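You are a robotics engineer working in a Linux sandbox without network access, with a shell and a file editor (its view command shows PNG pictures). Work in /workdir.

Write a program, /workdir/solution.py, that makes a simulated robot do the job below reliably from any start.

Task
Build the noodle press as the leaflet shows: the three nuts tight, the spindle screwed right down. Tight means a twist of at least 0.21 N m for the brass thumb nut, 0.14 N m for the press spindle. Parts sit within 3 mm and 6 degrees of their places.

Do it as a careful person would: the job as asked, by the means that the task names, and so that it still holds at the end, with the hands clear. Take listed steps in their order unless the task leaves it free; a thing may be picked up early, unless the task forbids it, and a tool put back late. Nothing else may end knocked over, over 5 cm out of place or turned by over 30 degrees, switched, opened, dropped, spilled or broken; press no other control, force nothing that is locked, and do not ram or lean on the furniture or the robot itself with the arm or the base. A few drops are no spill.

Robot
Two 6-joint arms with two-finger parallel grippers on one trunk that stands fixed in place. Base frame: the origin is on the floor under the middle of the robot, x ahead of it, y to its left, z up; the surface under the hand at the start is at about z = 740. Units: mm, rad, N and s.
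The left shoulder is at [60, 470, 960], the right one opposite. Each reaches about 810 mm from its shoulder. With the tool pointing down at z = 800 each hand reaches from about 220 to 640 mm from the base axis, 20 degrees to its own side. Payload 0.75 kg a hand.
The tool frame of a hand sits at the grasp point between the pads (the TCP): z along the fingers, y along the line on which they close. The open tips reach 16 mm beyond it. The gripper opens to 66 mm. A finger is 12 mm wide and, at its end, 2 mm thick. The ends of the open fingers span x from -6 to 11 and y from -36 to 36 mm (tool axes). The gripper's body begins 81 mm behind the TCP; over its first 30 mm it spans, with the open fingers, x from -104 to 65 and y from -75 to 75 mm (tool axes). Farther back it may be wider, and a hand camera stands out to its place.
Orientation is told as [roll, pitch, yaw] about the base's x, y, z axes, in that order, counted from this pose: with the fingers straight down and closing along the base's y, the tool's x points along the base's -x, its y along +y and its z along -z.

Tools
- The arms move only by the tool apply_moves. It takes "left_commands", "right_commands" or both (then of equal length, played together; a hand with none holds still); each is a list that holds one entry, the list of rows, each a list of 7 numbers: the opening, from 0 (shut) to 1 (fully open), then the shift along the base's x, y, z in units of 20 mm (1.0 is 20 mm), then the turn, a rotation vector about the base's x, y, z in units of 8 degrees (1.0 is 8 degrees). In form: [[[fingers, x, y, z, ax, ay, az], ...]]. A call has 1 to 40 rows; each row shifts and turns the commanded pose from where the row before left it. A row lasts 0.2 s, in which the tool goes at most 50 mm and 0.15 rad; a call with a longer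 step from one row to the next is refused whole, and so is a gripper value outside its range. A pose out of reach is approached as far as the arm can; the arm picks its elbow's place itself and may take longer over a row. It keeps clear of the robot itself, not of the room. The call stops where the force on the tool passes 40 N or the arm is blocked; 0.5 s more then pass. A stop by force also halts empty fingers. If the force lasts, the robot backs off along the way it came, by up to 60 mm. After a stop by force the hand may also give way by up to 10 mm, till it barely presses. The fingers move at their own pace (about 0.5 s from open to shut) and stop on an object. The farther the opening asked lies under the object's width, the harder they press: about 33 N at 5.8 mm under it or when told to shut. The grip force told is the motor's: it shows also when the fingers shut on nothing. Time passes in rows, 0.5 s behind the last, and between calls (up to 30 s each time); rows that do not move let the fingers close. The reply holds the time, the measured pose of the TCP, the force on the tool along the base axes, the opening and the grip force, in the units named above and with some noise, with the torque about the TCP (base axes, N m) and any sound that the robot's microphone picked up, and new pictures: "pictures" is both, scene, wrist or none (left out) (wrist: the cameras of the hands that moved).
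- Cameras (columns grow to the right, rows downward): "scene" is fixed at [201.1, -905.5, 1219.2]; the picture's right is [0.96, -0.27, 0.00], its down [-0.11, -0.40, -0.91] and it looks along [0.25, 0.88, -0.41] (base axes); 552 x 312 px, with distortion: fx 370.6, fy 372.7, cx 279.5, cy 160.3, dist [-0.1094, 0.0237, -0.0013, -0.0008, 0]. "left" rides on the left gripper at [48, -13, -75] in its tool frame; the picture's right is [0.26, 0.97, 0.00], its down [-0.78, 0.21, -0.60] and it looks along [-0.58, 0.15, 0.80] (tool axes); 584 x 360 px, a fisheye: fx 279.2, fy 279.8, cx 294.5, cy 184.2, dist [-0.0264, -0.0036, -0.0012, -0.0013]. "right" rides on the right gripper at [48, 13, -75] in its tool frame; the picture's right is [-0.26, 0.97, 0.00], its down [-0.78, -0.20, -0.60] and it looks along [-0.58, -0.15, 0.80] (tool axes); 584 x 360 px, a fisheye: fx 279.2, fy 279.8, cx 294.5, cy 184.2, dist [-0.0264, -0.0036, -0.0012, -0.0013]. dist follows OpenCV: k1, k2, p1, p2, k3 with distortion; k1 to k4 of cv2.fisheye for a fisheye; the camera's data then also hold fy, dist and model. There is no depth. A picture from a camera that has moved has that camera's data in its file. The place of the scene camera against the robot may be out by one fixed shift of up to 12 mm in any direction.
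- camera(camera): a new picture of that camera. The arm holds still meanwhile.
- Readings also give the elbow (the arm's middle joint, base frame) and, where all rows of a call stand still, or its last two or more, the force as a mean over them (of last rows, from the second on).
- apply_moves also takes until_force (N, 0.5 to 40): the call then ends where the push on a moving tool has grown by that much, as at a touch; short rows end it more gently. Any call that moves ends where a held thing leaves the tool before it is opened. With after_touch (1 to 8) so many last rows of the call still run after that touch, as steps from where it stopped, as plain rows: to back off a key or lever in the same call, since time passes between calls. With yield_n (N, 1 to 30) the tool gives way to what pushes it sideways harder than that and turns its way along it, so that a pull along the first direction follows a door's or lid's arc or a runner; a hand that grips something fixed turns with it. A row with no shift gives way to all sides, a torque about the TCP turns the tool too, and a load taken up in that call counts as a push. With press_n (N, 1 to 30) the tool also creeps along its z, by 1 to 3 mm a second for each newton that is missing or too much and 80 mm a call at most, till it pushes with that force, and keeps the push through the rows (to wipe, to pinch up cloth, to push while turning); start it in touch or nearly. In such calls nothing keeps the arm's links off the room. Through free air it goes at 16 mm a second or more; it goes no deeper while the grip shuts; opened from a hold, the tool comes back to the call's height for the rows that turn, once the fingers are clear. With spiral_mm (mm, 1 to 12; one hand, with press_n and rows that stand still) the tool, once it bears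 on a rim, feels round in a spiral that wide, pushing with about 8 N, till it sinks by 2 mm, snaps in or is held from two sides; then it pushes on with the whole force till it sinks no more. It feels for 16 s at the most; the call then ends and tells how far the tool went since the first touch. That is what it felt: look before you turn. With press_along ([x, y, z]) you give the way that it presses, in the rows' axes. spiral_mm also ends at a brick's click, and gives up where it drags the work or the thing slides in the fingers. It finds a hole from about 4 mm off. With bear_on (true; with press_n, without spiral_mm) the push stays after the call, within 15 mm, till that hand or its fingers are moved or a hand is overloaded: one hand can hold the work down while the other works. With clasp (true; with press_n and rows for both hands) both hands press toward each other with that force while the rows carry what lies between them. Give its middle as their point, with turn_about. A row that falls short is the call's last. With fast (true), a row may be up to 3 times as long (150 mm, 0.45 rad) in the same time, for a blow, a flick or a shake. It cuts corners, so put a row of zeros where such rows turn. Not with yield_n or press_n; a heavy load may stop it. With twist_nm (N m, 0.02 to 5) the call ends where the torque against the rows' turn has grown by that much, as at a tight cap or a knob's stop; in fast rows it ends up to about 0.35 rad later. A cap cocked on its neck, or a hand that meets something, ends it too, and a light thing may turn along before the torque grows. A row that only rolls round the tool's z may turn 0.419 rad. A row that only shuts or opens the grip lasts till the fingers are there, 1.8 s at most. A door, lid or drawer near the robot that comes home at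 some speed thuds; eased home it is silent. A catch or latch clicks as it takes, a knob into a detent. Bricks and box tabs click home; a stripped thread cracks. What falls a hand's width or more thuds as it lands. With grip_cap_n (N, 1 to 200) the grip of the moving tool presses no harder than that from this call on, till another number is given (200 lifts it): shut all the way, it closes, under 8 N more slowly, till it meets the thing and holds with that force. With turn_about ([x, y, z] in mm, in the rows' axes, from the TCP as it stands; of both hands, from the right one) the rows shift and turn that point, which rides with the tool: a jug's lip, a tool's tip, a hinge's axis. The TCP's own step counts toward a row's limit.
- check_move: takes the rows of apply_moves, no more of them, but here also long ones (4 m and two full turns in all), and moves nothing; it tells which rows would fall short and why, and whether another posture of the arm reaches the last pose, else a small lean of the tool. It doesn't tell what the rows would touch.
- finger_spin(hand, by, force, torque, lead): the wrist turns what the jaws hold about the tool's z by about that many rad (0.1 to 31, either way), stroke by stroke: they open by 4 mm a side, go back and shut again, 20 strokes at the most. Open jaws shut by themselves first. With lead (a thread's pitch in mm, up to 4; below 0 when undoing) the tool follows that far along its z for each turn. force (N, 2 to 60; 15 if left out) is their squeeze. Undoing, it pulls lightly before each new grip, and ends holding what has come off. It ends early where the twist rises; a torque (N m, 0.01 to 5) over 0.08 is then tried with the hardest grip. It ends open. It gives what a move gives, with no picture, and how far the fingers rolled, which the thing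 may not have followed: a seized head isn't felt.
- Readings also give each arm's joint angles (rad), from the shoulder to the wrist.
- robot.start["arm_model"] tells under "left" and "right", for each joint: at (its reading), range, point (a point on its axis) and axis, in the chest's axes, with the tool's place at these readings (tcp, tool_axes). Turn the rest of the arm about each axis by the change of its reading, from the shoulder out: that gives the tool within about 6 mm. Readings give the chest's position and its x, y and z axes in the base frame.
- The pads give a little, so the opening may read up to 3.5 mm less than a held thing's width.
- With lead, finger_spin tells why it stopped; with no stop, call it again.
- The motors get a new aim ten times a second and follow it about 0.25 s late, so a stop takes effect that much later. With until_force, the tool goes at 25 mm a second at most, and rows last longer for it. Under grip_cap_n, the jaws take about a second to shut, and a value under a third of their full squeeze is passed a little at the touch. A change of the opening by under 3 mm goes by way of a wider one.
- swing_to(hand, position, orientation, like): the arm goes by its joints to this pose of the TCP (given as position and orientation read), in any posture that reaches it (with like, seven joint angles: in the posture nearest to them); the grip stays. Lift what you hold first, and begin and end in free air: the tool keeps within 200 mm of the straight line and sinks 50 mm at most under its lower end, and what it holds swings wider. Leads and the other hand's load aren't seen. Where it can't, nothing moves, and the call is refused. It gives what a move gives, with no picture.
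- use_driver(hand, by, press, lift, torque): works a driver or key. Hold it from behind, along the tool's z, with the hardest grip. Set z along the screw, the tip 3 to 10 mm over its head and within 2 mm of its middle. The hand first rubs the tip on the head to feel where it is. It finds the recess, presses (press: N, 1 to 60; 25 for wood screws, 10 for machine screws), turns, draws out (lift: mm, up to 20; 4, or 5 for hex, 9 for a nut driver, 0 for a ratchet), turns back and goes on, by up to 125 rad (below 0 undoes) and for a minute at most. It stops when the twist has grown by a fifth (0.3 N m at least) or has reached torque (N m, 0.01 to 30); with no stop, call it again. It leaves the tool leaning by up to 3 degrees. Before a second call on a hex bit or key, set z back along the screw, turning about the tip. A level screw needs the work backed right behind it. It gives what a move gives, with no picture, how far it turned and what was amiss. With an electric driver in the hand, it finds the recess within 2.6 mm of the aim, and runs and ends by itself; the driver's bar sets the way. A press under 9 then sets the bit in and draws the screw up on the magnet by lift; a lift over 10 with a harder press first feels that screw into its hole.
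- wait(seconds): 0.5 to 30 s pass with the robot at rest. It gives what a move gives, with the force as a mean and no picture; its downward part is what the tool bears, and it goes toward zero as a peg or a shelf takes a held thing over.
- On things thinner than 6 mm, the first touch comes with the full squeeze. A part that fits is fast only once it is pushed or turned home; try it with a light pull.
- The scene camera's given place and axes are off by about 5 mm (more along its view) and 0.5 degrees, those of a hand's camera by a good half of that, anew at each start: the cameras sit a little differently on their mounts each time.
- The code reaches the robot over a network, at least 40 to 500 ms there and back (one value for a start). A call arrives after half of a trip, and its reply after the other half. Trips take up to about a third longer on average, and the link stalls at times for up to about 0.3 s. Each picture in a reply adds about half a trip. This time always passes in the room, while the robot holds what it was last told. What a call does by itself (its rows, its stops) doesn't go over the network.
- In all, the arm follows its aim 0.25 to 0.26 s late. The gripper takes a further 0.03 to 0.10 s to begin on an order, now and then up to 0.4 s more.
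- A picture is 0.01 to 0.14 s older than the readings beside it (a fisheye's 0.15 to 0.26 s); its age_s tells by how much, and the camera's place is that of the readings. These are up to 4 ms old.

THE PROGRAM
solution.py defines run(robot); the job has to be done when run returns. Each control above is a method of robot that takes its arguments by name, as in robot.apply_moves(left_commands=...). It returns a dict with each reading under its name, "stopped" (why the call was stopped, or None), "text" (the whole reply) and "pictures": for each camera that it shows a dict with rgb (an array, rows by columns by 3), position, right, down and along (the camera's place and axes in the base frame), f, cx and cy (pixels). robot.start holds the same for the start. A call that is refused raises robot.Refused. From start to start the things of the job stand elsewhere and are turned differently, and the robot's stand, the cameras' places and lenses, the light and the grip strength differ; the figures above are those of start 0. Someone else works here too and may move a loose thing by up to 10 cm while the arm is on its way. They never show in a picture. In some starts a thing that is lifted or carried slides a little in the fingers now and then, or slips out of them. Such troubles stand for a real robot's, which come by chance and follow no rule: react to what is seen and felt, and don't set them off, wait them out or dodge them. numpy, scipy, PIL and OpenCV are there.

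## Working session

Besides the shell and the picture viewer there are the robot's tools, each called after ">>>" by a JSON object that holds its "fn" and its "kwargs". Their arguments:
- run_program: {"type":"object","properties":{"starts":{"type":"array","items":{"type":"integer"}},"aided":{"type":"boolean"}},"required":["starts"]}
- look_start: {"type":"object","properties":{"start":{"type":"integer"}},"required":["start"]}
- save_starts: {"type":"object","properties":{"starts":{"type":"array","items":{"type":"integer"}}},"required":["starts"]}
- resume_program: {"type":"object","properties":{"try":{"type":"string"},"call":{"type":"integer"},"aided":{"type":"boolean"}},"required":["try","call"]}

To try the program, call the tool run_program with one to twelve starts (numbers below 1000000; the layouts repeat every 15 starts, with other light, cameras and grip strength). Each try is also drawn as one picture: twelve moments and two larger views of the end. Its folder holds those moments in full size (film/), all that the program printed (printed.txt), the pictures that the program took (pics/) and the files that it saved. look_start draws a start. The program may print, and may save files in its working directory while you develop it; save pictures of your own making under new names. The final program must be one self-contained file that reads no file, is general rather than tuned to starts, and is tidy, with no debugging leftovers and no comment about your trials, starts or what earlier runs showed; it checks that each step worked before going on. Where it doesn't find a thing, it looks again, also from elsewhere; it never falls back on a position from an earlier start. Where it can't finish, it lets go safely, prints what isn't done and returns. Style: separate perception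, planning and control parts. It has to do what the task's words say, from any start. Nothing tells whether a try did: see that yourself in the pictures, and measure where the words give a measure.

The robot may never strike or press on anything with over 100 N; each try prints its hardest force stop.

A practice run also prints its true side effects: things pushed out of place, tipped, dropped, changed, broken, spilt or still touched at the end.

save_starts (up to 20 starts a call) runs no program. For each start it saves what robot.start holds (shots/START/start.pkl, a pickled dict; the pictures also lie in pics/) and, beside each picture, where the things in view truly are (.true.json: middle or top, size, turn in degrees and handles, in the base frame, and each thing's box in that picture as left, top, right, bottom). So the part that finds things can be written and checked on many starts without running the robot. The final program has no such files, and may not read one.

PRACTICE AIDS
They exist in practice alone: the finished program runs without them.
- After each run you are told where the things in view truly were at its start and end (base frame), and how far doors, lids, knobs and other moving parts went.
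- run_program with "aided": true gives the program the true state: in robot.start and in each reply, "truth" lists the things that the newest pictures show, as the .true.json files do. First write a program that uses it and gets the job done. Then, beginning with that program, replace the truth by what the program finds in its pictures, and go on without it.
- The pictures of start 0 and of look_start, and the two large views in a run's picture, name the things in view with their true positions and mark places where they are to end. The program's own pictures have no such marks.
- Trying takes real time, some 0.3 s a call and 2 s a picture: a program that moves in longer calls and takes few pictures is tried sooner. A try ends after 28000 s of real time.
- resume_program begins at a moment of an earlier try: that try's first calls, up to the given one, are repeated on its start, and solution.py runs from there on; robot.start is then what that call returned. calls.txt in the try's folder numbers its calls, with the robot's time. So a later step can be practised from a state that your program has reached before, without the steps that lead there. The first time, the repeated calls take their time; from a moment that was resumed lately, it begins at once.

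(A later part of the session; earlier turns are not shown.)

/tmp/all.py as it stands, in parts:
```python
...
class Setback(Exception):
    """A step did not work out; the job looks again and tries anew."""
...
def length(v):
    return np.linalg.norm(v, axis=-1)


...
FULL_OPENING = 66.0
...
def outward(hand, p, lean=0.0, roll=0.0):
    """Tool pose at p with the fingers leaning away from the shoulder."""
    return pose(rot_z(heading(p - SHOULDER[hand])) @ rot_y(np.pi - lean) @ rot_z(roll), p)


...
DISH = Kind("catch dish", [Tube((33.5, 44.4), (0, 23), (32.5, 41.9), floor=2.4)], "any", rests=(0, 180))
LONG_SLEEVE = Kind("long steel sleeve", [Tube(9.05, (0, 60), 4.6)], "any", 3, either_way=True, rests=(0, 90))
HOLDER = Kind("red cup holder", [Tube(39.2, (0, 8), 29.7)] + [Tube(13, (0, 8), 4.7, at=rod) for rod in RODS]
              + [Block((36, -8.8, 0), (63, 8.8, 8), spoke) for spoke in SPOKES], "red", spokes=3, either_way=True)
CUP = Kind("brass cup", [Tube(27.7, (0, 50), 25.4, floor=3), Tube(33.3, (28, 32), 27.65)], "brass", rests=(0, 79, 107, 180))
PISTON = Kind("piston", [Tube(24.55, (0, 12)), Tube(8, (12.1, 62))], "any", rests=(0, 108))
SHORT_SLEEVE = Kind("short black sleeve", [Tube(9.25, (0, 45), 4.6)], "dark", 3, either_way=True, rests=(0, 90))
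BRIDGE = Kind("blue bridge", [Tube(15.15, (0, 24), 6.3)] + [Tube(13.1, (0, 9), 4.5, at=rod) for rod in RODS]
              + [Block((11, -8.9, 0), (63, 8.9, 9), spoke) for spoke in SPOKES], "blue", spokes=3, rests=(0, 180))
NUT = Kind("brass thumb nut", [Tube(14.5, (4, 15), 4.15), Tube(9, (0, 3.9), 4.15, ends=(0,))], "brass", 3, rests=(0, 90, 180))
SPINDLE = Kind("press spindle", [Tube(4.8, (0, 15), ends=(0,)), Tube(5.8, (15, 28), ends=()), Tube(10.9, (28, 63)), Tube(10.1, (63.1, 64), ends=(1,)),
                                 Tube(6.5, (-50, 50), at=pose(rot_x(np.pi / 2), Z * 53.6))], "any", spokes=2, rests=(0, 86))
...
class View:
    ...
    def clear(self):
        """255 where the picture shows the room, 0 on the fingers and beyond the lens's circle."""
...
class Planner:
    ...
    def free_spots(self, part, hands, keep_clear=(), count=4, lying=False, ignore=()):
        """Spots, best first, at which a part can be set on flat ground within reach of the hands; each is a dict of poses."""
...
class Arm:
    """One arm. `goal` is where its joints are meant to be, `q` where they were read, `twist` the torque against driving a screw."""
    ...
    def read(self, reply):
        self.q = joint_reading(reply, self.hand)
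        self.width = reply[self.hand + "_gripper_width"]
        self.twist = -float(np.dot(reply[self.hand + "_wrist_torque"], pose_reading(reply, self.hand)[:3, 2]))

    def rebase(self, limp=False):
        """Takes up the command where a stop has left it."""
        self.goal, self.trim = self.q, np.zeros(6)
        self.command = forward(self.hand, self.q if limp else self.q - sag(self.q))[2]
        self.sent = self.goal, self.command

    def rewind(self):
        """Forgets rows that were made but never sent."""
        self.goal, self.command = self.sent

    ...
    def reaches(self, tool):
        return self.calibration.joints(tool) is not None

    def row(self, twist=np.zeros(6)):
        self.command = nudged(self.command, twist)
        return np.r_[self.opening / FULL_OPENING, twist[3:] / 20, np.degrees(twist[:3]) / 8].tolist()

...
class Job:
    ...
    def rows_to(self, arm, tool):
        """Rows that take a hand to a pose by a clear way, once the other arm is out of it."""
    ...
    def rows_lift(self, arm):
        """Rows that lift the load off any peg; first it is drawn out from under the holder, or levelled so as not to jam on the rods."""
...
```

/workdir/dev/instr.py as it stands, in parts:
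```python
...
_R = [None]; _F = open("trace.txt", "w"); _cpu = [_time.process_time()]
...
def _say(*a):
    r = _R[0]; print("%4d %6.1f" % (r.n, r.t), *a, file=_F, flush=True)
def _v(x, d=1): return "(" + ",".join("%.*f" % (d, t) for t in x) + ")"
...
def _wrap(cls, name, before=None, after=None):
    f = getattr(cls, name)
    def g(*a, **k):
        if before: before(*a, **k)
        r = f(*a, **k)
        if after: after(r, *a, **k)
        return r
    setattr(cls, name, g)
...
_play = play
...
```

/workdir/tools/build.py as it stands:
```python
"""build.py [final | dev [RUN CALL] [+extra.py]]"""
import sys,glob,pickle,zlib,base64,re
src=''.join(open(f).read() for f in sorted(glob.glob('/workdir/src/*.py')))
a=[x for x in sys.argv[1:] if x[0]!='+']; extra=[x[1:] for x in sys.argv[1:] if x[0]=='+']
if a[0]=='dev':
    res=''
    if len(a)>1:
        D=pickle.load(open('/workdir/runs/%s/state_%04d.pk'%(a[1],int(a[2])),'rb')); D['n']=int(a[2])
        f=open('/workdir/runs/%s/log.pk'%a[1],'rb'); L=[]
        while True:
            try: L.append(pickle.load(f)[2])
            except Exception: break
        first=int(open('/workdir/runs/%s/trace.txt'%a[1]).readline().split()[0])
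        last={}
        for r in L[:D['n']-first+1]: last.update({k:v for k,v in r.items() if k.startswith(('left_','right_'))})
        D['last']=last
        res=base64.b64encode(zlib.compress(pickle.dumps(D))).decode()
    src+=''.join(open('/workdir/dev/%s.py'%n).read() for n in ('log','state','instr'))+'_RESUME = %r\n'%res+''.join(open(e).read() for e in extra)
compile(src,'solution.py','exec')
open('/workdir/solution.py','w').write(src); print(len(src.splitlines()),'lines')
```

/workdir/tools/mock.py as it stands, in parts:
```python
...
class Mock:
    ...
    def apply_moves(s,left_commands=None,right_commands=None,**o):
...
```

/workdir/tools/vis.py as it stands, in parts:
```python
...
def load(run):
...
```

```bash
cd /workdir; export OPENBLAS_NUM_THREADS=1; cat > dev/chaos.py <<'EOF'


def _HOOK(job):
    global PATIENCE
    PATIENCE = 10
    rng = np.random.default_rng(int(abs(job.arms["left"].q).sum() * 1e6) % 2 ** 31)
    others = [DISH, DISH, LONG_SLEEVE, HOLDER, CUP, CUP, PISTON, PISTON, SHORT_SLEEVE, BRIDGE, BRIDGE]
    todo = [others[i] for i in rng.choice(len(others), 3, replace=False)] + [NUT] + [SPINDLE] * int(rng.random() < 0.85)
    flip = rng.random() < 0.45
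    _say("CHAOS", [k.name for k in todo], flip)
    fresh = []
    _wrap(Job, "take", after=lambda r, s, arm, carry: fresh.append(1))
    settle = Arm.settle
    def chaotic(s, rows=(), **k):
        if not (s.load and fresh):
            return settle(s, rows, **k)
        fresh.clear()
        if s.load.kind not in todo or length((s.tool[:3, 3] - job.scene.foot.middle)[:2]) < 90:
            return settle(s, rows, **k)
        todo.remove(s.load.kind)
        wide = min(1.0, (s.width + 16) / FULL_OPENING)
        if s.load.kind is NUT and flip:
            s.rewind()
            try:
                spot = job.planner.free_spots(s.load, [s.hand])[0][0][:3, 3]
                for lean, roll in ((2.1, 0), (2.1, 3.0), (2.1, -3.0), (1.9, 0), (1.7, 0)):
                    tool = outward(s.hand, np.r_[spot[:2], 900], lean, roll)
                    if s.reaches(tool): break
                rows = job.rows_lift(s) + job.rows_to(s, tool) + [s.row()] * 2
                cut = len(rows)
            except Setback:
                s.rewind(); todo.append(NUT); raise
            rows = rows + [[0, 0, 0, 0, 0, 0, 0]] * 3
        else:
            cut = min(len(rows) - 3, int(rng.integers(7, 19)))
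        rows = rows[:cut] + [[wide] + r[1:] for r in rows[cut:cut + 3]]
        stopped = _play({s: rows}); s.opening = 0
        if not stopped:
            s.rebase()
            q0 = s.q
            s.robot.apply_moves(**{s.hand + "_commands": [[[0, 0, 0, 0, 0, 0, 0]] * 2]})
            r = s.robot.apply_moves(**{s.hand + "_commands": [[[0, 0, 0, 0, 0, 0, 0], [0, 0, 0, 0.1, 0, 0, 0]]]})
            s.read(r); s.rebase()
        _say("CHAOS dropped", s.load.kind.name, "at", _v(s.tool[:3, 3]), "row", cut)
        raise Setback("dropped on purpose")
    Arm.settle = chaotic
    screw = Job.screw
    Job.screw = lambda s, part: s.tight.append(part) if part.kind is NUT and part.T[2, 2] > 0.9 and len(s.tight) < 2 else screw(s, part)
    undone = Job.undone
    Job.undone = lambda s: [] if _R[0].t > 1900 else undone(s)
EOF
python tools/mock.py 3 1 0 | tail -3;  python tools/mock.py 9 2 1 | tail -5
```

```text
A press spindle is home, tightened with 0.50 N m.
The noodle press is built.
sim 947 s, 432 calls, cpu 14
Setback: the left arm was stopped by force
Setback: the left arm was stopped by force
Setback: the right arm was stopped by force
Setback: the right arm was stopped by force
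Setback: the short black sleeve does not lie as it didTraceback (most recent call last):
  File "/workdir/tools/mock.py", line 58, in <module>
    job.planner=Planner(S,C); t0=time.time(); job.run(); print('sim %.0f s, %d calls, cpu %.0f'%(R.t,R.n,time.time()-t0))
                                              ~~~~~~~^^
  File "/tmp/all.py", line 2460, in run
    action()
    ~~~~~~^^
  File "/tmp/all.py", line 2444, in recover
    self.scene.review(self.glance(focus), self.planner.likely_places(), focus, 190.0)
    ~~~~~~~~~~~~~~~~~^^^^^^^^^^^^^^^^^^^^^^^^^^^^^^^^^^^^^^^^^^^^^^^^^^^^^^^^^^^^^^^^
  File "/workdir/tools/mock.py", line 54, in review
    for k in s.missing: s.loose.append(Thing(k,job.planner.free_spots(Thing(k,np.eye(4)),['right'])[0]))
                                       ~~~~~^^^^^^^^^^^^^^^^^^^^^^^^^^^^^^^^^^^^^^^^^^^^^^^^^^^^^^^^^^^
  File "/tmp/all.py", line 412, in __init__
    self.expect(spread)
    ~~~~~~~~~~~^^^^^^^^
  File "/tmp/all.py", line 416, in expect
    frame = pose(p=self.T[:3, 3]) if frame is None else frame
                   ~~~~~~^^^^^^^
KeyError: (slice(None, 3, None), 3)
```

```bash
cd /workdir; export OPENBLAS_NUM_THREADS=1; sed -i "s/\['right'\])\[0\]))/['right'])[0][0]))/" tools/mock.py; (python tools/mock.py 9 2 1 | tail -3 & python tools/mock.py 5 3 0.4 | tail -3; wait); cp -r src bak/src_023; python tools/build.py dev +dev/chaos.py
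```

```text
Setback: the right arm was stopped by force
Not done: place a press spindle; tighten a brass thumb nut; tighten a brass thumb nut; tighten a brass thumb nut; tighten a press spindle
sim 2728 s, 918 calls, cpu 59
A press spindle is home, tightened with 0.50 N m.
The noodle press is built.
sim 1754 s, 748 calls, cpu 64
2656 lines
```

>>> {"fn": "run_program", "kwargs": {"starts": [105,106,107,109,110,112,113,114,116,117,118,119], "aided": true}}

```text
start 105: the program ran to its end; ended at 1933 s after 742 calls; force stops 0; side effects: sp nut1 was dropped, not set down; sp pillar2 was dropped, not set down; sp cup was dropped, not set down; sp spindle was dropped, not set down; picture: runs/023_start105/film.png
truly, at the start (base frame, mm): iron press foot middle [475.0, 5.0, 814.0], turned -89.0 degrees; catch dish middle [375.0, -298.0, 761.0], turned 93.0 degrees; long steel sleeve middle [434.0, 130.0, 780.0], turned -10.0 degrees; short black sleeve middle [311.0, 367.0, 772.0], turned -113.0 degrees; long steel sleeve middle [478.0, 160.0, 780.0], turned 1.0 degrees; short black sleeve middle [318.0, 212.0, 772.0], turned -77.0 degrees; long steel sleeve middle [665.0, 204.0, 749.0], turned 90.0 degrees; short black sleeve middle [535.0, 169.0, 772.0], turned -28.0 degrees; red cup holder middle [542.0, 387.0, 754.0], turned -138.0 degrees; brass noodle cup middle [370.0, -415.0, 773.0], turned 146.0 degrees; piston middle [317.0, 432.0, 776.0], turned -110.0 degrees; blue bridge middle [540.0, -346.0, 762.0], turned -147.0 degrees; brass thumb nut middle [529.0, 260.0, 757.0], turned 90.0 degrees; brass thumb nut middle [458.0, 200.0, 757.0], turned 76.0 degrees; brass thumb nut middle [384.0, 163.0, 757.0], turned 104.0 degrees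; press spindle middle [462.0, -161.0, 782.0], turned 161.0 degrees
truly, at the end (base frame, mm): iron press foot middle [355.0, 0.0, 814.0], turned -28.0 degrees; catch dish middle [356.0, 1.0, 764.0], turned 15.0 degrees; long steel sleeve middle [285.0, -4.0, 783.0], turned -83.0 degrees; short black sleeve middle [388.0, 62.0, 843.0], turned -62.0 degrees; long steel sleeve middle [387.0, 62.0, 783.0], turned -6.0 degrees; short black sleeve middle [392.0, -60.0, 843.0], turned 158.0 degrees; long steel sleeve middle [393.0, -60.0, 783.0], turned -23.0 degrees; short black sleeve middle [285.0, -3.0, 843.0], turned -66.0 degrees; red cup holder middle [364.0, -16.0, 817.0], turned -148.0 degrees; brass noodle cup middle [355.0, -1.0, 818.0], turned -115.0 degrees; piston middle [356.0, -1.0, 828.0], turned 88.0 degrees; blue bridge middle [364.0, -16.0, 878.0], turned -148.0 degrees; brass thumb nut middle [392.0, -59.0, 883.0], turned 27.0 degrees; brass thumb nut middle [285.0, -3.0, 891.0], turned 39.0 degrees; brass thumb nut middle [387.0, 62.0, 891.0], turned 80.0 degrees; press spindle middle [494.0, 17.0, 772.0], turned 126.0 degrees
Setback: dropped on purpose
Setback: dropped on purpose
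Setback: the brass cup does not lie as it did
Setback: dropped on purpose
Setback: dropped on purpose
A brass thumb nut is home, tightened with 0.36 N m.
Setback: dropped on purpose
Setback: not found: press spindle
Setback: not found: press spindle
Setback: not found: press spindle
Setback: not found: press spindle
The noodle press is built.

start 106: the program ran to its end; ended at 945 s after 409 calls; force stops 0; side effects: none; picture: runs/023_start106/film.png
truly, at the start (base frame, mm): iron press foot middle [465.0, 0.0, 814.0], turned -90.0 degrees; catch dish middle [340.0, -316.0, 761.0], turned 74.0 degrees; long steel sleeve middle [525.0, 202.0, 780.0], turned 52.0 degrees; short black sleeve middle [343.0, 50.0, 762.0], turned 175.0 degrees; long steel sleeve middle [306.0, 319.0, 780.0], turned -145.0 degrees; short black sleeve middle [288.0, 153.0, 772.0], turned 115.0 degrees; long steel sleeve middle [608.0, 42.0, 770.0], turned -46.0 degrees; short black sleeve middle [305.0, 18.0, 762.0], turned -10.0 degrees; red cup holder middle [528.0, 400.0, 754.0], turned -105.0 degrees; brass noodle cup middle [383.0, -186.0, 775.0], turned -101.0 degrees; piston middle [364.0, 174.0, 781.0], turned -93.0 degrees; blue bridge middle [525.0, -382.0, 762.0], turned -29.0 degrees; brass thumb nut middle [479.0, 190.0, 757.0], turned 152.0 degrees; brass thumb nut middle [464.0, 255.0, 757.0], turned -57.0 degrees; brass thumb nut middle [423.0, 162.0, 757.0], turned 54.0 degrees; press spindle middle [480.0, -169.0, 782.0], turned 21.0 degrees
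truly, at the end (base frame, mm): iron press foot middle [380.0, -31.0, 814.0], turned -146.0 degrees; catch dish middle [379.0, -32.0, 764.0], turned -65.0 degrees; long steel sleeve middle [411.0, 32.0, 783.0], turned 24.0 degrees; short black sleeve middle [277.0, 83.0, 762.0], turned 143.0 degrees; long steel sleeve middle [310.0, -36.0, 783.0], turned -106.0 degrees; short black sleeve middle [288.0, 153.0, 772.0], turned 115.0 degrees; long steel sleeve middle [419.0, -89.0, 783.0], turned -63.0 degrees; short black sleeve middle [547.0, 282.0, 772.0], turned 76.0 degrees; red cup holder middle [390.0, -45.0, 817.0], turned -146.0 degrees; brass noodle cup middle [380.0, -31.0, 818.0], turned 171.0 degrees; piston middle [487.0, 138.0, 761.0], turned -31.0 degrees; blue bridge middle [525.0, -387.0, 762.0], turned -28.0 degrees; brass thumb nut middle [464.0, 255.0, 757.0], turned -57.0 degrees; brass thumb nut middle [423.0, 162.0, 757.0], turned 54.0 degrees; press spindle middle [476.0, -175.0, 782.0], turned 23.0 degrees; press parts board middle [448.0, -282.0, 756.0], turned -91.0 degrees
Setback: the right arm was stopped in row 10 (right hand): the held thing left the tool; the commanded pose is now the measured one
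Setback: dropped on purpose
Setback: the piston does not lie as it did
Setback: the fingers missed the piston
Setback: the piston does not lie as it did
Setback: the piston does not lie as it did
Not done: place a piston; place a short black sleeve; place a short black sleeve; place a short black sleeve; place a blue bridge; place a brass thumb nut; place a brass thumb nut; place a brass thumb nut; place a press spindle; tighten a brass thumb nut; tighten a brass thumb nut; tighten a brass thumb nut; tighten a press spindle

start 107: the program ran to its end; ended at 1871 s after 859 calls; force stops 0; side effects: sp holder was dropped, not set down; sp pillar2 was dropped, not set down; sp spindle was dropped, not set down; sp piston was dropped, not set down; sp cup was dropped, not set down; picture: runs/023_start107/film.png
truly, at the start (base frame, mm): iron press foot middle [415.0, -50.0, 814.0], turned -90.0 degrees; catch dish middle [274.0, -429.0, 761.0], turned -62.0 degrees; long steel sleeve middle [288.0, 184.0, 780.0], turned 116.0 degrees; short black sleeve middle [470.0, 375.0, 762.0], turned 133.0 degrees; long steel sleeve middle [388.0, 200.0, 780.0], turned -79.0 degrees; short black sleeve middle [343.0, 114.0, 772.0], turned -61.0 degrees; long steel sleeve middle [274.0, 356.0, 780.0], turned -56.0 degrees; short black sleeve middle [391.0, 322.0, 772.0], turned 36.0 degrees; red cup holder middle [488.0, 262.0, 754.0], turned -90.0 degrees; brass noodle cup middle [255.0, -245.0, 775.0], turned 28.0 degrees; piston middle [382.0, 389.0, 771.0], turned -134.0 degrees; blue bridge middle [461.0, -364.0, 762.0], turned 17.0 degrees; brass thumb nut middle [562.0, 145.0, 757.0], turned -25.0 degrees; brass thumb nut middle [482.0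, 128.0, 757.0], turned -5.0 degrees; brass thumb nut middle [416.0, 152.0, 757.0], turned 3.0 degrees; press spindle middle [504.0, -213.0, 782.0], turned 30.0 degrees
truly, at the end (base frame, mm): iron press foot middle [389.0, -48.0, 814.0], turned -114.0 degrees; catch dish middle [389.0, -48.0, 764.0], turned 61.0 degrees; long steel sleeve middle [333.0, -89.0, 783.0], turned -121.0 degrees; short black sleeve middle [381.0, 22.0, 843.0], turned -11.0 degrees; long steel sleeve middle [381.0, 22.0, 783.0], turned -102.0 degrees; short black sleeve middle [453.0, -76.0, 843.0], turned -115.0 degrees; long steel sleeve middle [453.0, -75.0, 783.0], turned -113.0 degrees; short black sleeve middle [333.0, -89.0, 843.0], turned 114.0 degrees; red cup holder middle [387.0, -30.0, 817.0], turned 6.0 degrees; brass noodle cup middle [390.0, -47.0, 818.0], turned -65.0 degrees; piston middle [390.0, -47.0, 828.0], turned -78.0 degrees; blue bridge middle [387.0, -30.0, 878.0], turned 6.0 degrees; brass thumb nut middle [381.0, 22.0, 891.0], turned -43.0 degrees; brass thumb nut middle [333.0, -89.0, 891.0], turned 8.0 degrees; brass thumb nut middle [453.0, -76.0, 883.0], turned -95.0 degrees; press spindle middle [535.0, -136.0, 751.0], turned 111.0 degrees
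Setback: the red cup holder has swung too far in the fingers
Setback: the left arm was stopped in row 24 (left hand): the held thing left the tool; the commanded pose is now the measured one
Setback: the left arm was stopped in row 4 (left hand): the held thing left the tool; the commanded pose is now the measured one
Setback: the left arm was stopped in row 17 (left hand): the held thing left the tool; the commanded pose is now the measured one
Setback: dropped on purpose
Setback: dropped on purpose
Setback: dropped on purpose
Setback: the left arm was stopped in row 11 (left hand): the held thing left the tool; the commanded pose is now the measured one
Setback: dropped on purpose
A brass thumb nut is home, tightened with 0.34 N m.
Setback: dropped on purpose
Setback: no way to take the press spindle to its place
Setback: no way to take the press spindle to its place
Setback: no way to take the press spindle to its place
Setback: no way to take the press spindle to its place
Not done: place a press spindle; tighten a press spindle

start 109: the program ran to its end; ended at 1299 s after 574 calls; force stops 0; side effects: none; picture: runs/023_start109/film.png
truly, at the start (base frame, mm): iron press foot middle [465.0, 0.0, 814.0], turned -90.0 degrees; catch dish middle [386.0, -418.0, 761.0], turned 9.0 degrees; long steel sleeve middle [409.0, 277.0, 780.0], turned -56.0 degrees; short black sleeve middle [301.0, 257.0, 772.0], turned 141.0 degrees; long steel sleeve middle [473.0, 452.0, 749.0], turned 174.0 degrees; short black sleeve middle [361.0, 354.0, 772.0], turned -47.0 degrees; long steel sleeve middle [301.0, 415.0, 770.0], turned -60.0 degrees; short black sleeve middle [314.0, 330.0, 772.0], turned -170.0 degrees; red cup holder middle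 [554.0, 322.0, 754.0], turned -7.0 degrees; brass noodle cup middle [322.0, -216.0, 775.0], turned -144.0 degrees; piston middle [312.0, 33.0, 771.0], turned 69.0 degrees; blue bridge middle [559.0, -381.0, 762.0], turned -73.0 degrees; brass thumb nut middle [610.0, 131.0, 750.0], turned -150.0 degrees; brass thumb nut middle [518.0, 209.0, 757.0], turned 144.0 degrees; brass thumb nut middle [439.0, 134.0, 757.0], turned 83.0 degrees; press spindle middle [532.0, -152.0, 782.0], turned -68.0 degrees
truly, at the end (base frame, mm): iron press foot middle [378.0, -31.0, 814.0], turned -151.0 degrees; catch dish middle [378.0, -30.0, 764.0], turned -56.0 degrees; long steel sleeve middle [307.0, -30.0, 783.0], turned -89.0 degrees; short black sleeve middle [307.0, -31.0, 843.0], turned 56.0 degrees; long steel sleeve middle [412.0, -93.0, 783.0], turned -41.0 degrees; short black sleeve middle [413.0, 29.0, 843.0], turned -132.0 degrees; long steel sleeve middle [413.0, 29.0, 783.0], turned -168.0 degrees; short black sleeve middle [412.0, -93.0, 843.0], turned 138.0 degrees; red cup holder middle [386.0, -47.0, 817.0], turned -151.0 degrees; brass noodle cup middle [378.0, -31.0, 818.0], turned -179.0 degrees; piston middle [378.0, -31.0, 828.0], turned 130.0 degrees; blue bridge middle [386.0, -47.0, 878.0], turned -151.0 degrees; brass thumb nut middle [610.0, 126.0, 750.0], turned -145.0 degrees; brass thumb nut middle [481.0, 191.0, 757.0], turned 140.0 degrees; brass thumb nut middle [491.0, 290.0, 757.0], turned 79.0 degrees; press spindle middle [521.0, -112.0, 751.0], turned 49.0 degrees
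Setback: not found: long steel sleeve
Setback: dropped on purpose
Setback: dropped on purpose
Setback: the red cup holder does not lie as it did
Setback: dropped on purpose
Setback: a pose lies out of reach
Setback: a pose lies out of reach
Setback: a pose lies out of reach
Setback: a pose lies out of reach
Setback: a pose lies out of reach
Not done: place a brass thumb nut; place a brass thumb nut; place a brass thumb nut; place a press spindle; tighten a brass thumb nut; tighten a brass thumb nut; tighten a brass thumb nut; tighten a press spindle

start 110: the program ran to its end; ended at 1954 s after 769 calls; force stops 1, the hardest at 47 N; side effects: sp dish was dropped, not set down; sp nut1 was dropped, not set down; sp spindle was dropped, not set down; picture: runs/023_start110/film.png
truly, at the start (base frame, mm): iron press foot middle [457.0, -188.0, 814.0], turned -88.0 degrees; catch dish middle [384.0, -574.0, 761.0], turned 3.0 degrees; long steel sleeve middle [545.0, 66.0, 780.0], turned 11.0 degrees; short black sleeve middle [414.0, 223.0, 762.0], turned 80.0 degrees; long steel sleeve middle [321.0, 245.0, 749.0], turned -2.0 degrees; short black sleeve middle [326.0, -169.0, 762.0], turned 147.0 degrees; long steel sleeve middle [327.0, -103.0, 770.0], turned 107.0 degrees; short black sleeve middle [608.0, 74.0, 772.0], turned 158.0 degrees; red cup holder middle [518.0, 188.0, 754.0], turned -174.0 degrees; brass noodle cup middle [359.0, -352.0, 775.0], turned 93.0 degrees; piston middle [408.0, -28.0, 781.0], turned 150.0 degrees; blue bridge middle [530.0, -517.0, 762.0], turned -177.0 degrees; brass thumb nut middle [607.0, -125.0, 747.0], turned -168.0 degrees; brass thumb nut middle [527.0, 6.0, 757.0], turned -134.0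 degrees; brass thumb nut middle [457.0, 62.0, 757.0], turned 98.0 degrees; press spindle middle [475.0, -392.0, 782.0], turned 108.0 degrees
truly, at the end (base frame, mm): iron press foot middle [354.0, -164.0, 814.0], turned -68.0 degrees; catch dish middle [353.0, -163.0, 764.0], turned 85.0 degrees; long steel sleeve middle [419.0, -137.0, 783.0], turned 28.0 degrees; short black sleeve middle [298.0, -120.0, 843.0], turned -68.0 degrees; long steel sleeve middle [343.0, -233.0, 783.0], turned 21.0 degrees; short black sleeve middle [343.0, -233.0, 843.0], turned 125.0 degrees; long steel sleeve middle [299.0, -121.0, 783.0], turned 83.0 degrees; short black sleeve middle [419.0, -137.0, 843.0], turned -136.0 degrees; red cup holder middle [369.0, -157.0, 817.0], turned -68.0 degrees; brass noodle cup middle [353.0, -163.0, 818.0], turned 122.0 degrees; piston middle [353.0, -163.0, 828.0], turned 120.0 degrees; blue bridge middle [370.0, -157.0, 878.0], turned -68.0 degrees; brass thumb nut middle [298.0, -121.0, 891.0], turned -110.0 degrees; brass thumb nut middle [419.0, -138.0, 883.0], turned 139.0 degrees; brass thumb nut middle [344.0, -233.0, 891.0], turned 66.0 degrees; press spindle middle [430.0, -201.0, 785.0], turned 84.0 degrees
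Setback: dropped on purpose
Setback: dropped on purpose
Setback: dropped on purpose
Setback: the brass thumb nut has swung too far in the fingers
Setback: the right arm was stopped in row 24 (right hand): the force on the tool passed its limit at 47 N (the readings are from after the stop); the commanded pose is now the measured one
A brass thumb nut is home, tightened with 0.34 N m.
Setback: dropped on purpose
Setback: not found: press spindle
The noodle press is built.

start 112: the program ran to its end; ended at 908 s after 394 calls; force stops 0; side effects: none; picture: runs/023_start112/film.png
truly, at the start (base frame, mm): iron press foot middle [497.0, -57.0, 814.0], turned -87.0 degrees; catch dish middle [385.0, -351.0, 761.0], turned -176.0 degrees; long steel sleeve middle [358.0, 116.0, 780.0], turned -6.0 degrees; short black sleeve middle [442.0, 111.0, 772.0], turned -95.0 degrees; long steel sleeve middle [351.0, 64.0, 770.0], turned 63.0 degrees; short black sleeve middle [420.0, 52.0, 749.0], turned -177.0 degrees; long steel sleeve middle [351.0, 219.0, 780.0], turned 11.0 degrees; short black sleeve middle [554.0, 112.0, 772.0], turned 129.0 degrees; red cup holder middle [580.0, 290.0, 754.0], turned 57.0 degrees; brass noodle cup middle [476.0, -226.0, 775.0], turned -62.0 degrees; piston middle [363.0, 383.0, 776.0], turned -36.0 degrees; blue bridge middle [547.0, -387.0, 762.0], turned 94.0 degrees; brass thumb nut middle [639.0, 98.0, 757.0], turned -33.0 degrees; brass thumb nut middle [595.0, 148.0, 757.0], turned -179.0 degrees; brass thumb nut middle [454.0, 179.0, 757.0], turned 170.0 degrees; press spindle middle [649.0, -222.0, 782.0], turned 33.0 degrees
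truly, at the end (base frame, mm): iron press foot middle [406.0, -56.0, 814.0], turned -107.0 degrees; catch dish middle [407.0, -55.0, 764.0], turned 47.0 degrees; long steel sleeve middle [389.0, 12.0, 783.0], turned -148.0 degrees; short black sleeve middle [442.0, 111.0, 772.0], turned -95.0 degrees; long steel sleeve middle [206.0, 116.0, 55.0], turned 39.0 degrees; short black sleeve middle [488.0, 408.0, 749.0], turned -98.0 degrees; long steel sleeve middle [355.0, -104.0, 783.0], turned 97.0 degrees; short black sleeve middle [554.0, 112.0, 772.0], turned 129.0 degrees; red cup holder middle [580.0, 290.0, 754.0], turned 57.0 degrees; brass noodle cup middle [476.0, -226.0, 775.0], turned -62.0 degrees; piston middle [363.0, 383.0, 776.0], turned -36.0 degrees; blue bridge middle [547.0, -387.0, 762.0], turned 94.0 degrees; brass thumb nut middle [639.0, 98.0, 757.0], turned -33.0 degrees; brass thumb nut middle [595.0, 148.0, 757.0], turned -179.0 degrees; brass thumb nut middle [454.0, 179.0, 757.0], turned 170.0 degrees; press spindle middle [649.0, -222.0, 782.0], turned 33.0 degrees
Setback: dropped on purpose
Setback: dropped on purpose
Setback: not found: long steel sleeve
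Setback: not found: long steel sleeve
Setback: not found: long steel sleeve
Setback: not found: long steel sleeve
Setback: not found: long steel sleeve
Setback: not found: long steel sleeve
Not done: place a long steel sleeve; place a red cup holder; place a brass cup; place a piston; place a short black sleeve; place a short black sleeve; place a short black sleeve; place a blue bridge; place a brass thumb nut; place a brass thumb nut; place a brass thumb nut; place a press spindle; tighten a brass thumb nut; tighten a brass thumb nut; tighten a brass thumb nut; tighten a press spindle

start 113: the program ran to its end; ended at 1198 s after 416 calls; force stops 0; side effects: none; picture: runs/023_start113/film.png
truly, at the start (base frame, mm): iron press foot middle [415.0, -50.0, 814.0], turned -90.0 degrees; catch dish middle [299.0, -400.0, 761.0], turned -123.0 degrees; long steel sleeve middle [285.0, 141.0, 780.0], turned 42.0 degrees; short black sleeve middle [341.0, 115.0, 772.0], turned 28.0 degrees; long steel sleeve middle [369.0, 414.0, 770.0], turned 130.0 degrees; short black sleeve middle [415.0, 380.0, 749.0], turned -2.0 degrees; long steel sleeve middle [412.0, 238.0, 780.0], turned -55.0 degrees; short black sleeve middle [596.0, 117.0, 761.0], turned 95.0 degrees; red cup holder middle [531.0, 305.0, 754.0], turned -22.0 degrees; brass noodle cup middle [294.0, -204.0, 775.0], turned 4.0 degrees; piston middle [288.0, 383.0, 776.0], turned 119.0 degrees; blue bridge middle [467.0, -417.0, 762.0], turned -166.0 degrees; brass thumb nut middle [547.0, 41.0, 747.0], turned -42.0 degrees; brass thumb nut middle [465.0, 117.0, 757.0], turned -90.0 degrees; brass thumb nut middle [390.0, 154.0, 757.0], turned 38.0 degrees; press spindle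 middle [470.0, -214.0, 782.0], turned 103.0 degrees
truly, at the end (base frame, mm): iron press foot middle [383.0, -32.0, 814.0], turned -120.0 degrees; catch dish middle [383.0, -31.0, 764.0], turned 35.0 degrees; long steel sleeve middle [383.0, 38.0, 783.0], turned -32.0 degrees; short black sleeve middle [341.0, 115.0, 772.0], turned 28.0 degrees; long steel sleeve middle [322.0, -67.0, 783.0], turned -154.0 degrees; short black sleeve middle [415.0, 380.0, 749.0], turned -2.0 degrees; long steel sleeve middle [445.0, -67.0, 783.0], turned 58.0 degrees; short black sleeve middle [596.0, 117.0, 761.0], turned 95.0 degrees; red cup holder middle [368.0, -41.0, 817.0], turned 120.0 degrees; brass noodle cup middle [379.0, -54.0, 846.0], turned -62.0 degrees; piston middle [288.0, 383.0, 776.0], turned 118.0 degrees; blue bridge middle [467.0, -417.0, 762.0], turned -166.0 degrees; brass thumb nut middle [547.0, 41.0, 747.0], turned -42.0 degrees; brass thumb nut middle [465.0, 117.0, 757.0], turned -90.0 degrees; brass thumb nut middle [390.0, 154.0, 757.0], turned 37.0 degrees; press spindle middle [470.0, -214.0, 782.0], turned 103.0 degrees
Setback: dropped on purpose
Setback: dropped on purpose
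Setback: the left arm was stopped in row 15 (left hand): the held thing left the tool; the commanded pose is now the measured one
Setback: dropped on purpose
Setback: not found: brass cup
Setback: not found: brass cup
Setback: not found: brass cup
Setback: not found: brass cup
Not done: place a brass cup; place a piston; place a short black sleeve; place a short black sleeve; place a short black sleeve; place a blue bridge; place a brass thumb nut; place a brass thumb nut; place a brass thumb nut; place a press spindle; tighten a brass thumb nut; tighten a brass thumb nut; tighten a brass thumb nut; tighten a press spindle

start 114: the program ran to its end; ended at 1278 s after 537 calls; force stops 0; side effects: none; picture: runs/023_start114/film.png
truly, at the start (base frame, mm): iron press foot middle [465.0, -100.0, 814.0], turned -90.0 degrees; catch dish middle [351.0, -391.0, 761.0], turned 10.0 degrees; long steel sleeve middle [304.0, 133.0, 780.0], turned -90.0 degrees; short black sleeve middle [531.0, 337.0, 749.0], turned -167.0 degrees; long steel sleeve middle [419.0, 357.0, 770.0], turned 151.0 degrees; short black sleeve middle [381.0, 245.0, 772.0], turned -109.0 degrees; long steel sleeve middle [430.0, 263.0, 780.0], turned 92.0 degrees; short black sleeve middle [319.0, 323.0, 762.0], turned 137.0 degrees; red cup holder middle [537.0, 212.0, 754.0], turned -90.0 degrees; brass noodle cup middle [411.0, -252.0, 775.0], turned 90.0 degrees; piston middle [318.0, -43.0, 771.0], turned -20.0 degrees; blue bridge middle [611.0, -460.0, 762.0], turned -137.0 degrees; brass thumb nut middle [509.0, 28.0, 757.0], turned -149.0 degrees; brass thumb nut middle [418.0, 128.0, 757.0], turned -23.0 degrees; brass thumb nut middle [387.0, 57.0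, 757.0], turned 149.0 degrees; press spindle middle [561.0, -272.0, 782.0], turned -21.0 degrees
truly, at the end (base frame, mm): iron press foot middle [355.0, -104.0, 814.0], turned -169.0 degrees; catch dish middle [355.0, -103.0, 764.0], turned 56.0 degrees; long steel sleeve middle [408.0, -58.0, 783.0], turned -157.0 degrees; short black sleeve middle [368.0, -173.0, 843.0], turned -131.0 degrees; long steel sleeve middle [368.0, -173.0, 783.0], turned 108.0 degrees; short black sleeve middle [407.0, -58.0, 843.0], turned 168.0 degrees; long steel sleeve middle [288.0, -82.0, 783.0], turned 53.0 degrees; short black sleeve middle [289.0, -82.0, 843.0], turned -95.0 degrees; red cup holder middle [368.0, -93.0, 817.0], turned -49.0 degrees; brass noodle cup middle [355.0, -104.0, 818.0], turned 170.0 degrees; piston middle [355.0, -104.0, 828.0], turned -7.0 degrees; blue bridge middle [358.0, -122.0, 878.0], turned -169.0 degrees; brass thumb nut middle [562.0, 249.0, 757.0], turned 118.0 degrees; brass thumb nut middle [460.0, 110.0, 757.0], turned -75.0 degrees; brass thumb nut middle [478.0, 200.0, 757.0], turned 176.0 degrees; press spindle middle [552.0, -248.0, 761.0], turned 47.0 degrees
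Setback: dropped on purpose
Setback: dropped on purpose
Setback: dropped on purpose
Setback: no way to take the blue bridge to its place
Setback: a pose lies out of reach
Setback: a pose lies out of reach
Setback: a pose lies out of reach
Setback: the brass thumb nut does not lie as it did
Setback: a pose lies out of reach
Not done: place a brass thumb nut; place a brass thumb nut; place a brass thumb nut; place a press spindle; tighten a brass thumb nut; tighten a brass thumb nut; tighten a brass thumb nut; tighten a press spindle

start 116: the program ran to its end; ended at 1305 s after 537 calls; force stops 0; side effects: sp pillar3 on the floor; picture: runs/023_start116/film.png
truly, at the start (base frame, mm): iron press foot middle [465.0, -100.0, 814.0], turned -90.0 degrees; catch dish middle [396.0, -463.0, 761.0], turned -12.0 degrees; long steel sleeve middle [367.0, 327.0, 770.0], turned -46.0 degrees; short black sleeve middle [305.0, 146.0, 772.0], turned 130.0 degrees; long steel sleeve middle [472.0, 116.0, 780.0], turned 105.0 degrees; short black sleeve middle [329.0, 91.0, 772.0], turned 81.0 degrees; long steel sleeve middle [390.0, 276.0, 780.0], turned 10.0 degrees; short black sleeve middle [327.0, 334.0, 762.0], turned -155.0 degrees; red cup holder middle [525.0, 291.0, 754.0], turned 51.0 degrees; brass noodle cup middle [329.0, -299.0, 775.0], turned 116.0 degrees; piston middle [388.0, 47.0, 781.0], turned 32.0 degrees; blue bridge middle [596.0, -423.0, 762.0], turned -179.0 degrees; brass thumb nut middle [583.0, 133.0, 757.0], turned 7.0 degrees; brass thumb nut middle [513.0, 28.0, 757.0], turned 39.0 degrees; brass thumb nut middle [450.0, 67.0, 757.0], turned -90.0 degrees; press spindle middle [562.0, -269.0, 782.0], turned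 -135.0 degrees
truly, at the end (base frame, mm): iron press foot middle [335.0, -70.0, 814.0], turned -31.0 degrees; catch dish middle [334.0, -69.0, 764.0], turned 1.0 degrees; long steel sleeve middle [370.0, -10.0, 783.0], turned 149.0 degrees; short black sleeve middle [264.0, -69.0, 843.0], turned 82.0 degrees; long steel sleeve middle [368.0, -131.0, 783.0], turned 130.0 degrees; short black sleeve middle [371.0, -11.0, 843.0], turned 67.0 degrees; long steel sleeve middle [265.0, -69.0, 783.0], turned 120.0 degrees; red cup holder middle [343.0, -55.0, 817.0], turned -31.0 degrees; brass noodle cup middle [335.0, -70.0, 818.0], turned 38.0 degrees; piston middle [334.0, -71.0, 828.0], turned 164.0 degrees; blue bridge middle [597.0, -423.0, 762.0], turned -179.0 degrees; brass thumb nut middle [583.0, 133.0, 757.0], turned 7.0 degrees; brass thumb nut middle [513.0, 28.0, 757.0], turned 39.0 degrees; brass thumb nut middle [450.0, 67.0, 757.0], turned -90.0 degrees; press spindle middle [562.0, -269.0, 782.0], turned -135.0 degrees; press parts board middle [450.0, -372.0, 756.0], turned -93.0 degrees
Setback: the catch dish does not lie as it did
Setback: dropped on purpose
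Setback: the catch dish does not sit in its place
Setback: dropped on purpose
Setback: the right arm was stopped in row 16 (right hand): the held thing left the tool; the commanded pose is now the measured one
Setback: dropped on purpose
Setback: the short black sleeve did not stay where it was set down
Setback: not found: short black sleeve
Setback: not found: short black sleeve
Setback: not found: short black sleeve
Setback: not found: short black sleeve
Not done: place a short black sleeve; place a blue bridge; place a brass thumb nut; place a brass thumb nut; place a brass thumb nut; place a press spindle; tighten a brass thumb nut; tighten a brass thumb nut; tighten a brass thumb nut; tighten a press spindle

start 117: the program ran to its end; ended at 1292 s after 537 calls; force stops 0; side effects: none; picture: runs/023_start117/film.png
truly, at the start (base frame, mm): iron press foot middle [528.0, -91.0, 814.0], turned -95.0 degrees; catch dish middle [316.0, -452.0, 761.0], turned -83.0 degrees; long steel sleeve middle [436.0, 198.0, 780.0], turned 162.0 degrees; short black sleeve middle [353.0, -4.0, 749.0], turned 180.0 degrees; long steel sleeve middle [314.0, -78.0, 770.0], turned -123.0 degrees; short black sleeve middle [366.0, 124.0, 772.0], turned -72.0 degrees; long steel sleeve middle [382.0, -86.0, 770.0], turned -32.0 degrees; short black sleeve middle [316.0, 289.0, 772.0], turned -138.0 degrees; red cup holder middle [623.0, 260.0, 754.0], turned -58.0 degrees; brass noodle cup middle [345.0, -330.0, 775.0], turned -53.0 degrees; piston middle [301.0, 139.0, 781.0], turned -2.0 degrees; blue bridge middle [518.0, -385.0, 762.0], turned 170.0 degrees; brass thumb nut middle [590.0, 96.0, 757.0], turned 63.0 degrees; brass thumb nut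 middle [521.0, 132.0, 757.0], turned -10.0 degrees; brass thumb nut middle [450.0, 67.0, 757.0], turned -90.0 degrees; press spindle middle [517.0, -277.0, 782.0], turned -90.0 degrees
truly, at the end (base frame, mm): iron press foot middle [357.0, -96.0, 814.0], turned -167.0 degrees; catch dish middle [357.0, -94.0, 764.0], turned 89.0 degrees; long steel sleeve middle [408.0, -48.0, 783.0], turned -167.0 degrees; short black sleeve middle [373.0, -164.0, 843.0], turned 111.0 degrees; long steel sleeve middle [373.0, -164.0, 783.0], turned -25.0 degrees; short black sleeve middle [291.0, -75.0, 843.0], turned -83.0 degrees; long steel sleeve middle [290.0, -75.0, 783.0], turned -11.0 degrees; short black sleeve middle [408.0, -48.0, 843.0], turned -26.0 degrees; red cup holder middle [370.0, -84.0, 817.0], turned -47.0 degrees; brass noodle cup middle [357.0, -96.0, 818.0], turned -38.0 degrees; piston middle [357.0, -97.0, 828.0], turned 31.0 degrees; blue bridge middle [361.0, -113.0, 878.0], turned -167.0 degrees; brass thumb nut middle [482.0, 245.0, 757.0], turned -6.0 degrees; brass thumb nut middle [480.0, 156.0, 757.0], turned -20.0 degrees; press spindle middle [517.0, -277.0, 782.0], turned -90.0 degrees; press parts board middle [432.0, -371.0, 756.0], turned -90.0 degrees
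Setback: the long steel sleeve does not lie as it did
Setback: dropped on purpose
Setback: the long steel sleeve does not lie as it did
Setback: dropped on purpose
Setback: dropped on purpose
Setback: the fingers missed the brass cup
Setback: a pose lies out of reach
Setback: a pose lies out of reach
Setback: a pose lies out of reach
Setback: a pose lies out of reach
Setback: a pose lies out of reach
Not done: place a brass thumb nut; place a brass thumb nut; place a brass thumb nut; place a press spindle; tighten a brass thumb nut; tighten a brass thumb nut; tighten a brass thumb nut; tighten a press spindle

start 118: the program ran to its end; ended at 348 s after 136 calls; force stops 0; side effects: none; picture: runs/023_start118/film.png
truly, at the start (base frame, mm): iron press foot middle [484.0, -105.0, 814.0], turned -84.0 degrees; catch dish middle [417.0, -516.0, 760.0], turned -92.0 degrees; long steel sleeve middle [385.0, 347.0, 770.0], turned -61.0 degrees; short black sleeve middle [398.0, 249.0, 772.0], turned -22.0 degrees; long steel sleeve middle [333.0, 18.0, 770.0], turned -104.0 degrees; short black sleeve middle [290.0, -47.0, 762.0], turned -86.0 degrees; long steel sleeve middle [308.0, 282.0, 780.0], turned 104.0 degrees; short black sleeve middle [408.0, 287.0, 772.0], turned -26.0 degrees; red cup holder middle [536.0, 246.0, 754.0], turned 58.0 degrees; brass noodle cup middle [362.0, -274.0, 775.0], turned 48.0 degrees; piston middle [320.0, -161.0, 771.0], turned -108.0 degrees; blue bridge middle [636.0, -432.0, 760.0], turned -133.0 degrees; brass thumb nut middle [545.0, 114.0, 757.0], turned 53.0 degrees; brass thumb nut middle [525.0, 46.0, 757.0], turned 152.0 degrees; brass thumb nut middle [454.0, 90.0, 757.0], turned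 77.0 degrees; press spindle middle [560.0, -264.0, 782.0], turned 98.0 degrees
truly, at the end (base frame, mm): iron press foot middle [347.0, -114.0, 814.0], turned -175.0 degrees; catch dish middle [453.0, -447.0, 761.0], turned -82.0 degrees; long steel sleeve middle [385.0, 347.0, 770.0], turned -61.0 degrees; short black sleeve middle [398.0, 249.0, 772.0], turned -22.0 degrees; long steel sleeve middle [464.0, -241.0, 780.0], turned -141.0 degrees; short black sleeve middle [456.0, -328.0, 772.0], turned -128.0 degrees; long steel sleeve middle [308.0, 282.0, 780.0], turned 104.0 degrees; short black sleeve middle [408.0, 287.0, 772.0], turned -26.0 degrees; red cup holder middle [536.0, 246.0, 754.0], turned 58.0 degrees; brass noodle cup middle [362.0, -274.0, 775.0], turned 48.0 degrees; piston middle [382.0, -388.0, 781.0], turned -138.0 degrees; blue bridge middle [636.0, -432.0, 760.0], turned -133.0 degrees; brass thumb nut middle [545.0, 114.0, 757.0], turned 53.0 degrees; brass thumb nut middle [525.0, 46.0, 757.0], turned 152.0 degrees; brass thumb nut middle [454.0, 90.0, 757.0], turned 77.0 degrees; press spindle middle [560.0, -264.0, 782.0], turned 98.0 degrees
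Setback: dropped on purpose
Setback: the right arm was stopped in row 9 (right hand): the held thing left the tool; the commanded pose is now the measured one
Setback: dropped on purpose
Setback: dropped on purpose
Not done: place a catch dish; place a long steel sleeve; place a long steel sleeve; place a long steel sleeve; place a red cup holder; place a brass cup; place a piston; place a short black sleeve; place a short black sleeve; place a short black sleeve; place a blue bridge; place a brass thumb nut; place a brass thumb nut; place a brass thumb nut; place a press spindle; tighten a brass thumb nut; tighten a brass thumb nut; tighten a brass thumb nut; tighten a press spindle

start 119: the program ran to its end; ended at 334 s after 147 calls; force stops 0; side effects: none; picture: runs/023_start119/film.png
truly, at the start (base frame, mm): iron press foot middle [493.0, -98.0, 814.0], turned 89.0 degrees; catch dish middle [359.0, -420.0, 761.0], turned 103.0 degrees; long steel sleeve middle [628.0, 170.0, 770.0], turned 26.0 degrees; short black sleeve middle [423.0, 325.0, 762.0], turned 149.0 degrees; long steel sleeve middle [358.0, -36.0, 770.0], turned 15.0 degrees; short black sleeve middle [302.0, -23.0, 762.0], turned -110.0 degrees; long steel sleeve middle [299.0, 176.0, 780.0], turned -67.0 degrees; short black sleeve middle [490.0, 55.0, 772.0], turned -121.0 degrees; red cup holder middle [530.0, 218.0, 754.0], turned -90.0 degrees; brass noodle cup middle [338.0, -254.0, 775.0], turned -5.0 degrees; piston middle [320.0, 38.0, 781.0], turned 168.0 degrees; blue bridge middle [518.0, -452.0, 762.0], turned -83.0 degrees; brass thumb nut middle [599.0, 115.0, 757.0], turned -81.0 degrees; brass thumb nut middle [486.0, 111.0, 757.0], turned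 -1.0 degrees; brass thumb nut middle [443.0, 72.0, 757.0], turned -90.0 degrees; press spindle middle [473.0, -280.0, 782.0], turned 120.0 degrees
truly, at the end (base frame, mm): iron press foot middle [366.0, -93.0, 814.0], turned 79.0 degrees; catch dish middle [317.0, -178.0, 761.0], turned -174.0 degrees; long steel sleeve middle [628.0, 170.0, 770.0], turned 26.0 degrees; short black sleeve middle [423.0, 325.0, 762.0], turned 149.0 degrees; long steel sleeve middle [538.0, -356.0, 780.0], turned -57.0 degrees; short black sleeve middle [560.0, -535.0, 762.0], turned -51.0 degrees; long steel sleeve middle [299.0, 176.0, 780.0], turned -67.0 degrees; short black sleeve middle [490.0, 55.0, 772.0], turned -121.0 degrees; red cup holder middle [530.0, 218.0, 754.0], turned -90.0 degrees; brass noodle cup middle [338.0, -254.0, 775.0], turned -5.0 degrees; piston middle [320.0, 38.0, 781.0], turned 168.0 degrees; blue bridge middle [518.0, -452.0, 762.0], turned -83.0 degrees; brass thumb nut middle [599.0, 115.0, 757.0], turned -81.0 degrees; brass thumb nut middle [486.0, 111.0, 757.0], turned -1.0 degrees; brass thumb nut middle [443.0, 72.0, 757.0], turned -90.0 degrees; press spindle middle [473.0, -280.0, 782.0], turned 120.0 degrees
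Setback: dropped on purpose
Setback: dropped on purpose
Setback: no way to take the catch dish to its place
Setback: no way to take the catch dish to its place
Not done: place a catch dish; place a long steel sleeve; place a long steel sleeve; place a long steel sleeve; place a red cup holder; place a brass cup; place a piston; place a short black sleeve; place a short black sleeve; place a short black sleeve; place a blue bridge; place a brass thumb nut; place a brass thumb nut; place a brass thumb nut; place a press spindle; tighten a brass thumb nut; tighten a brass thumb nut; tighten a brass thumb nut; tighten a press spindle
```

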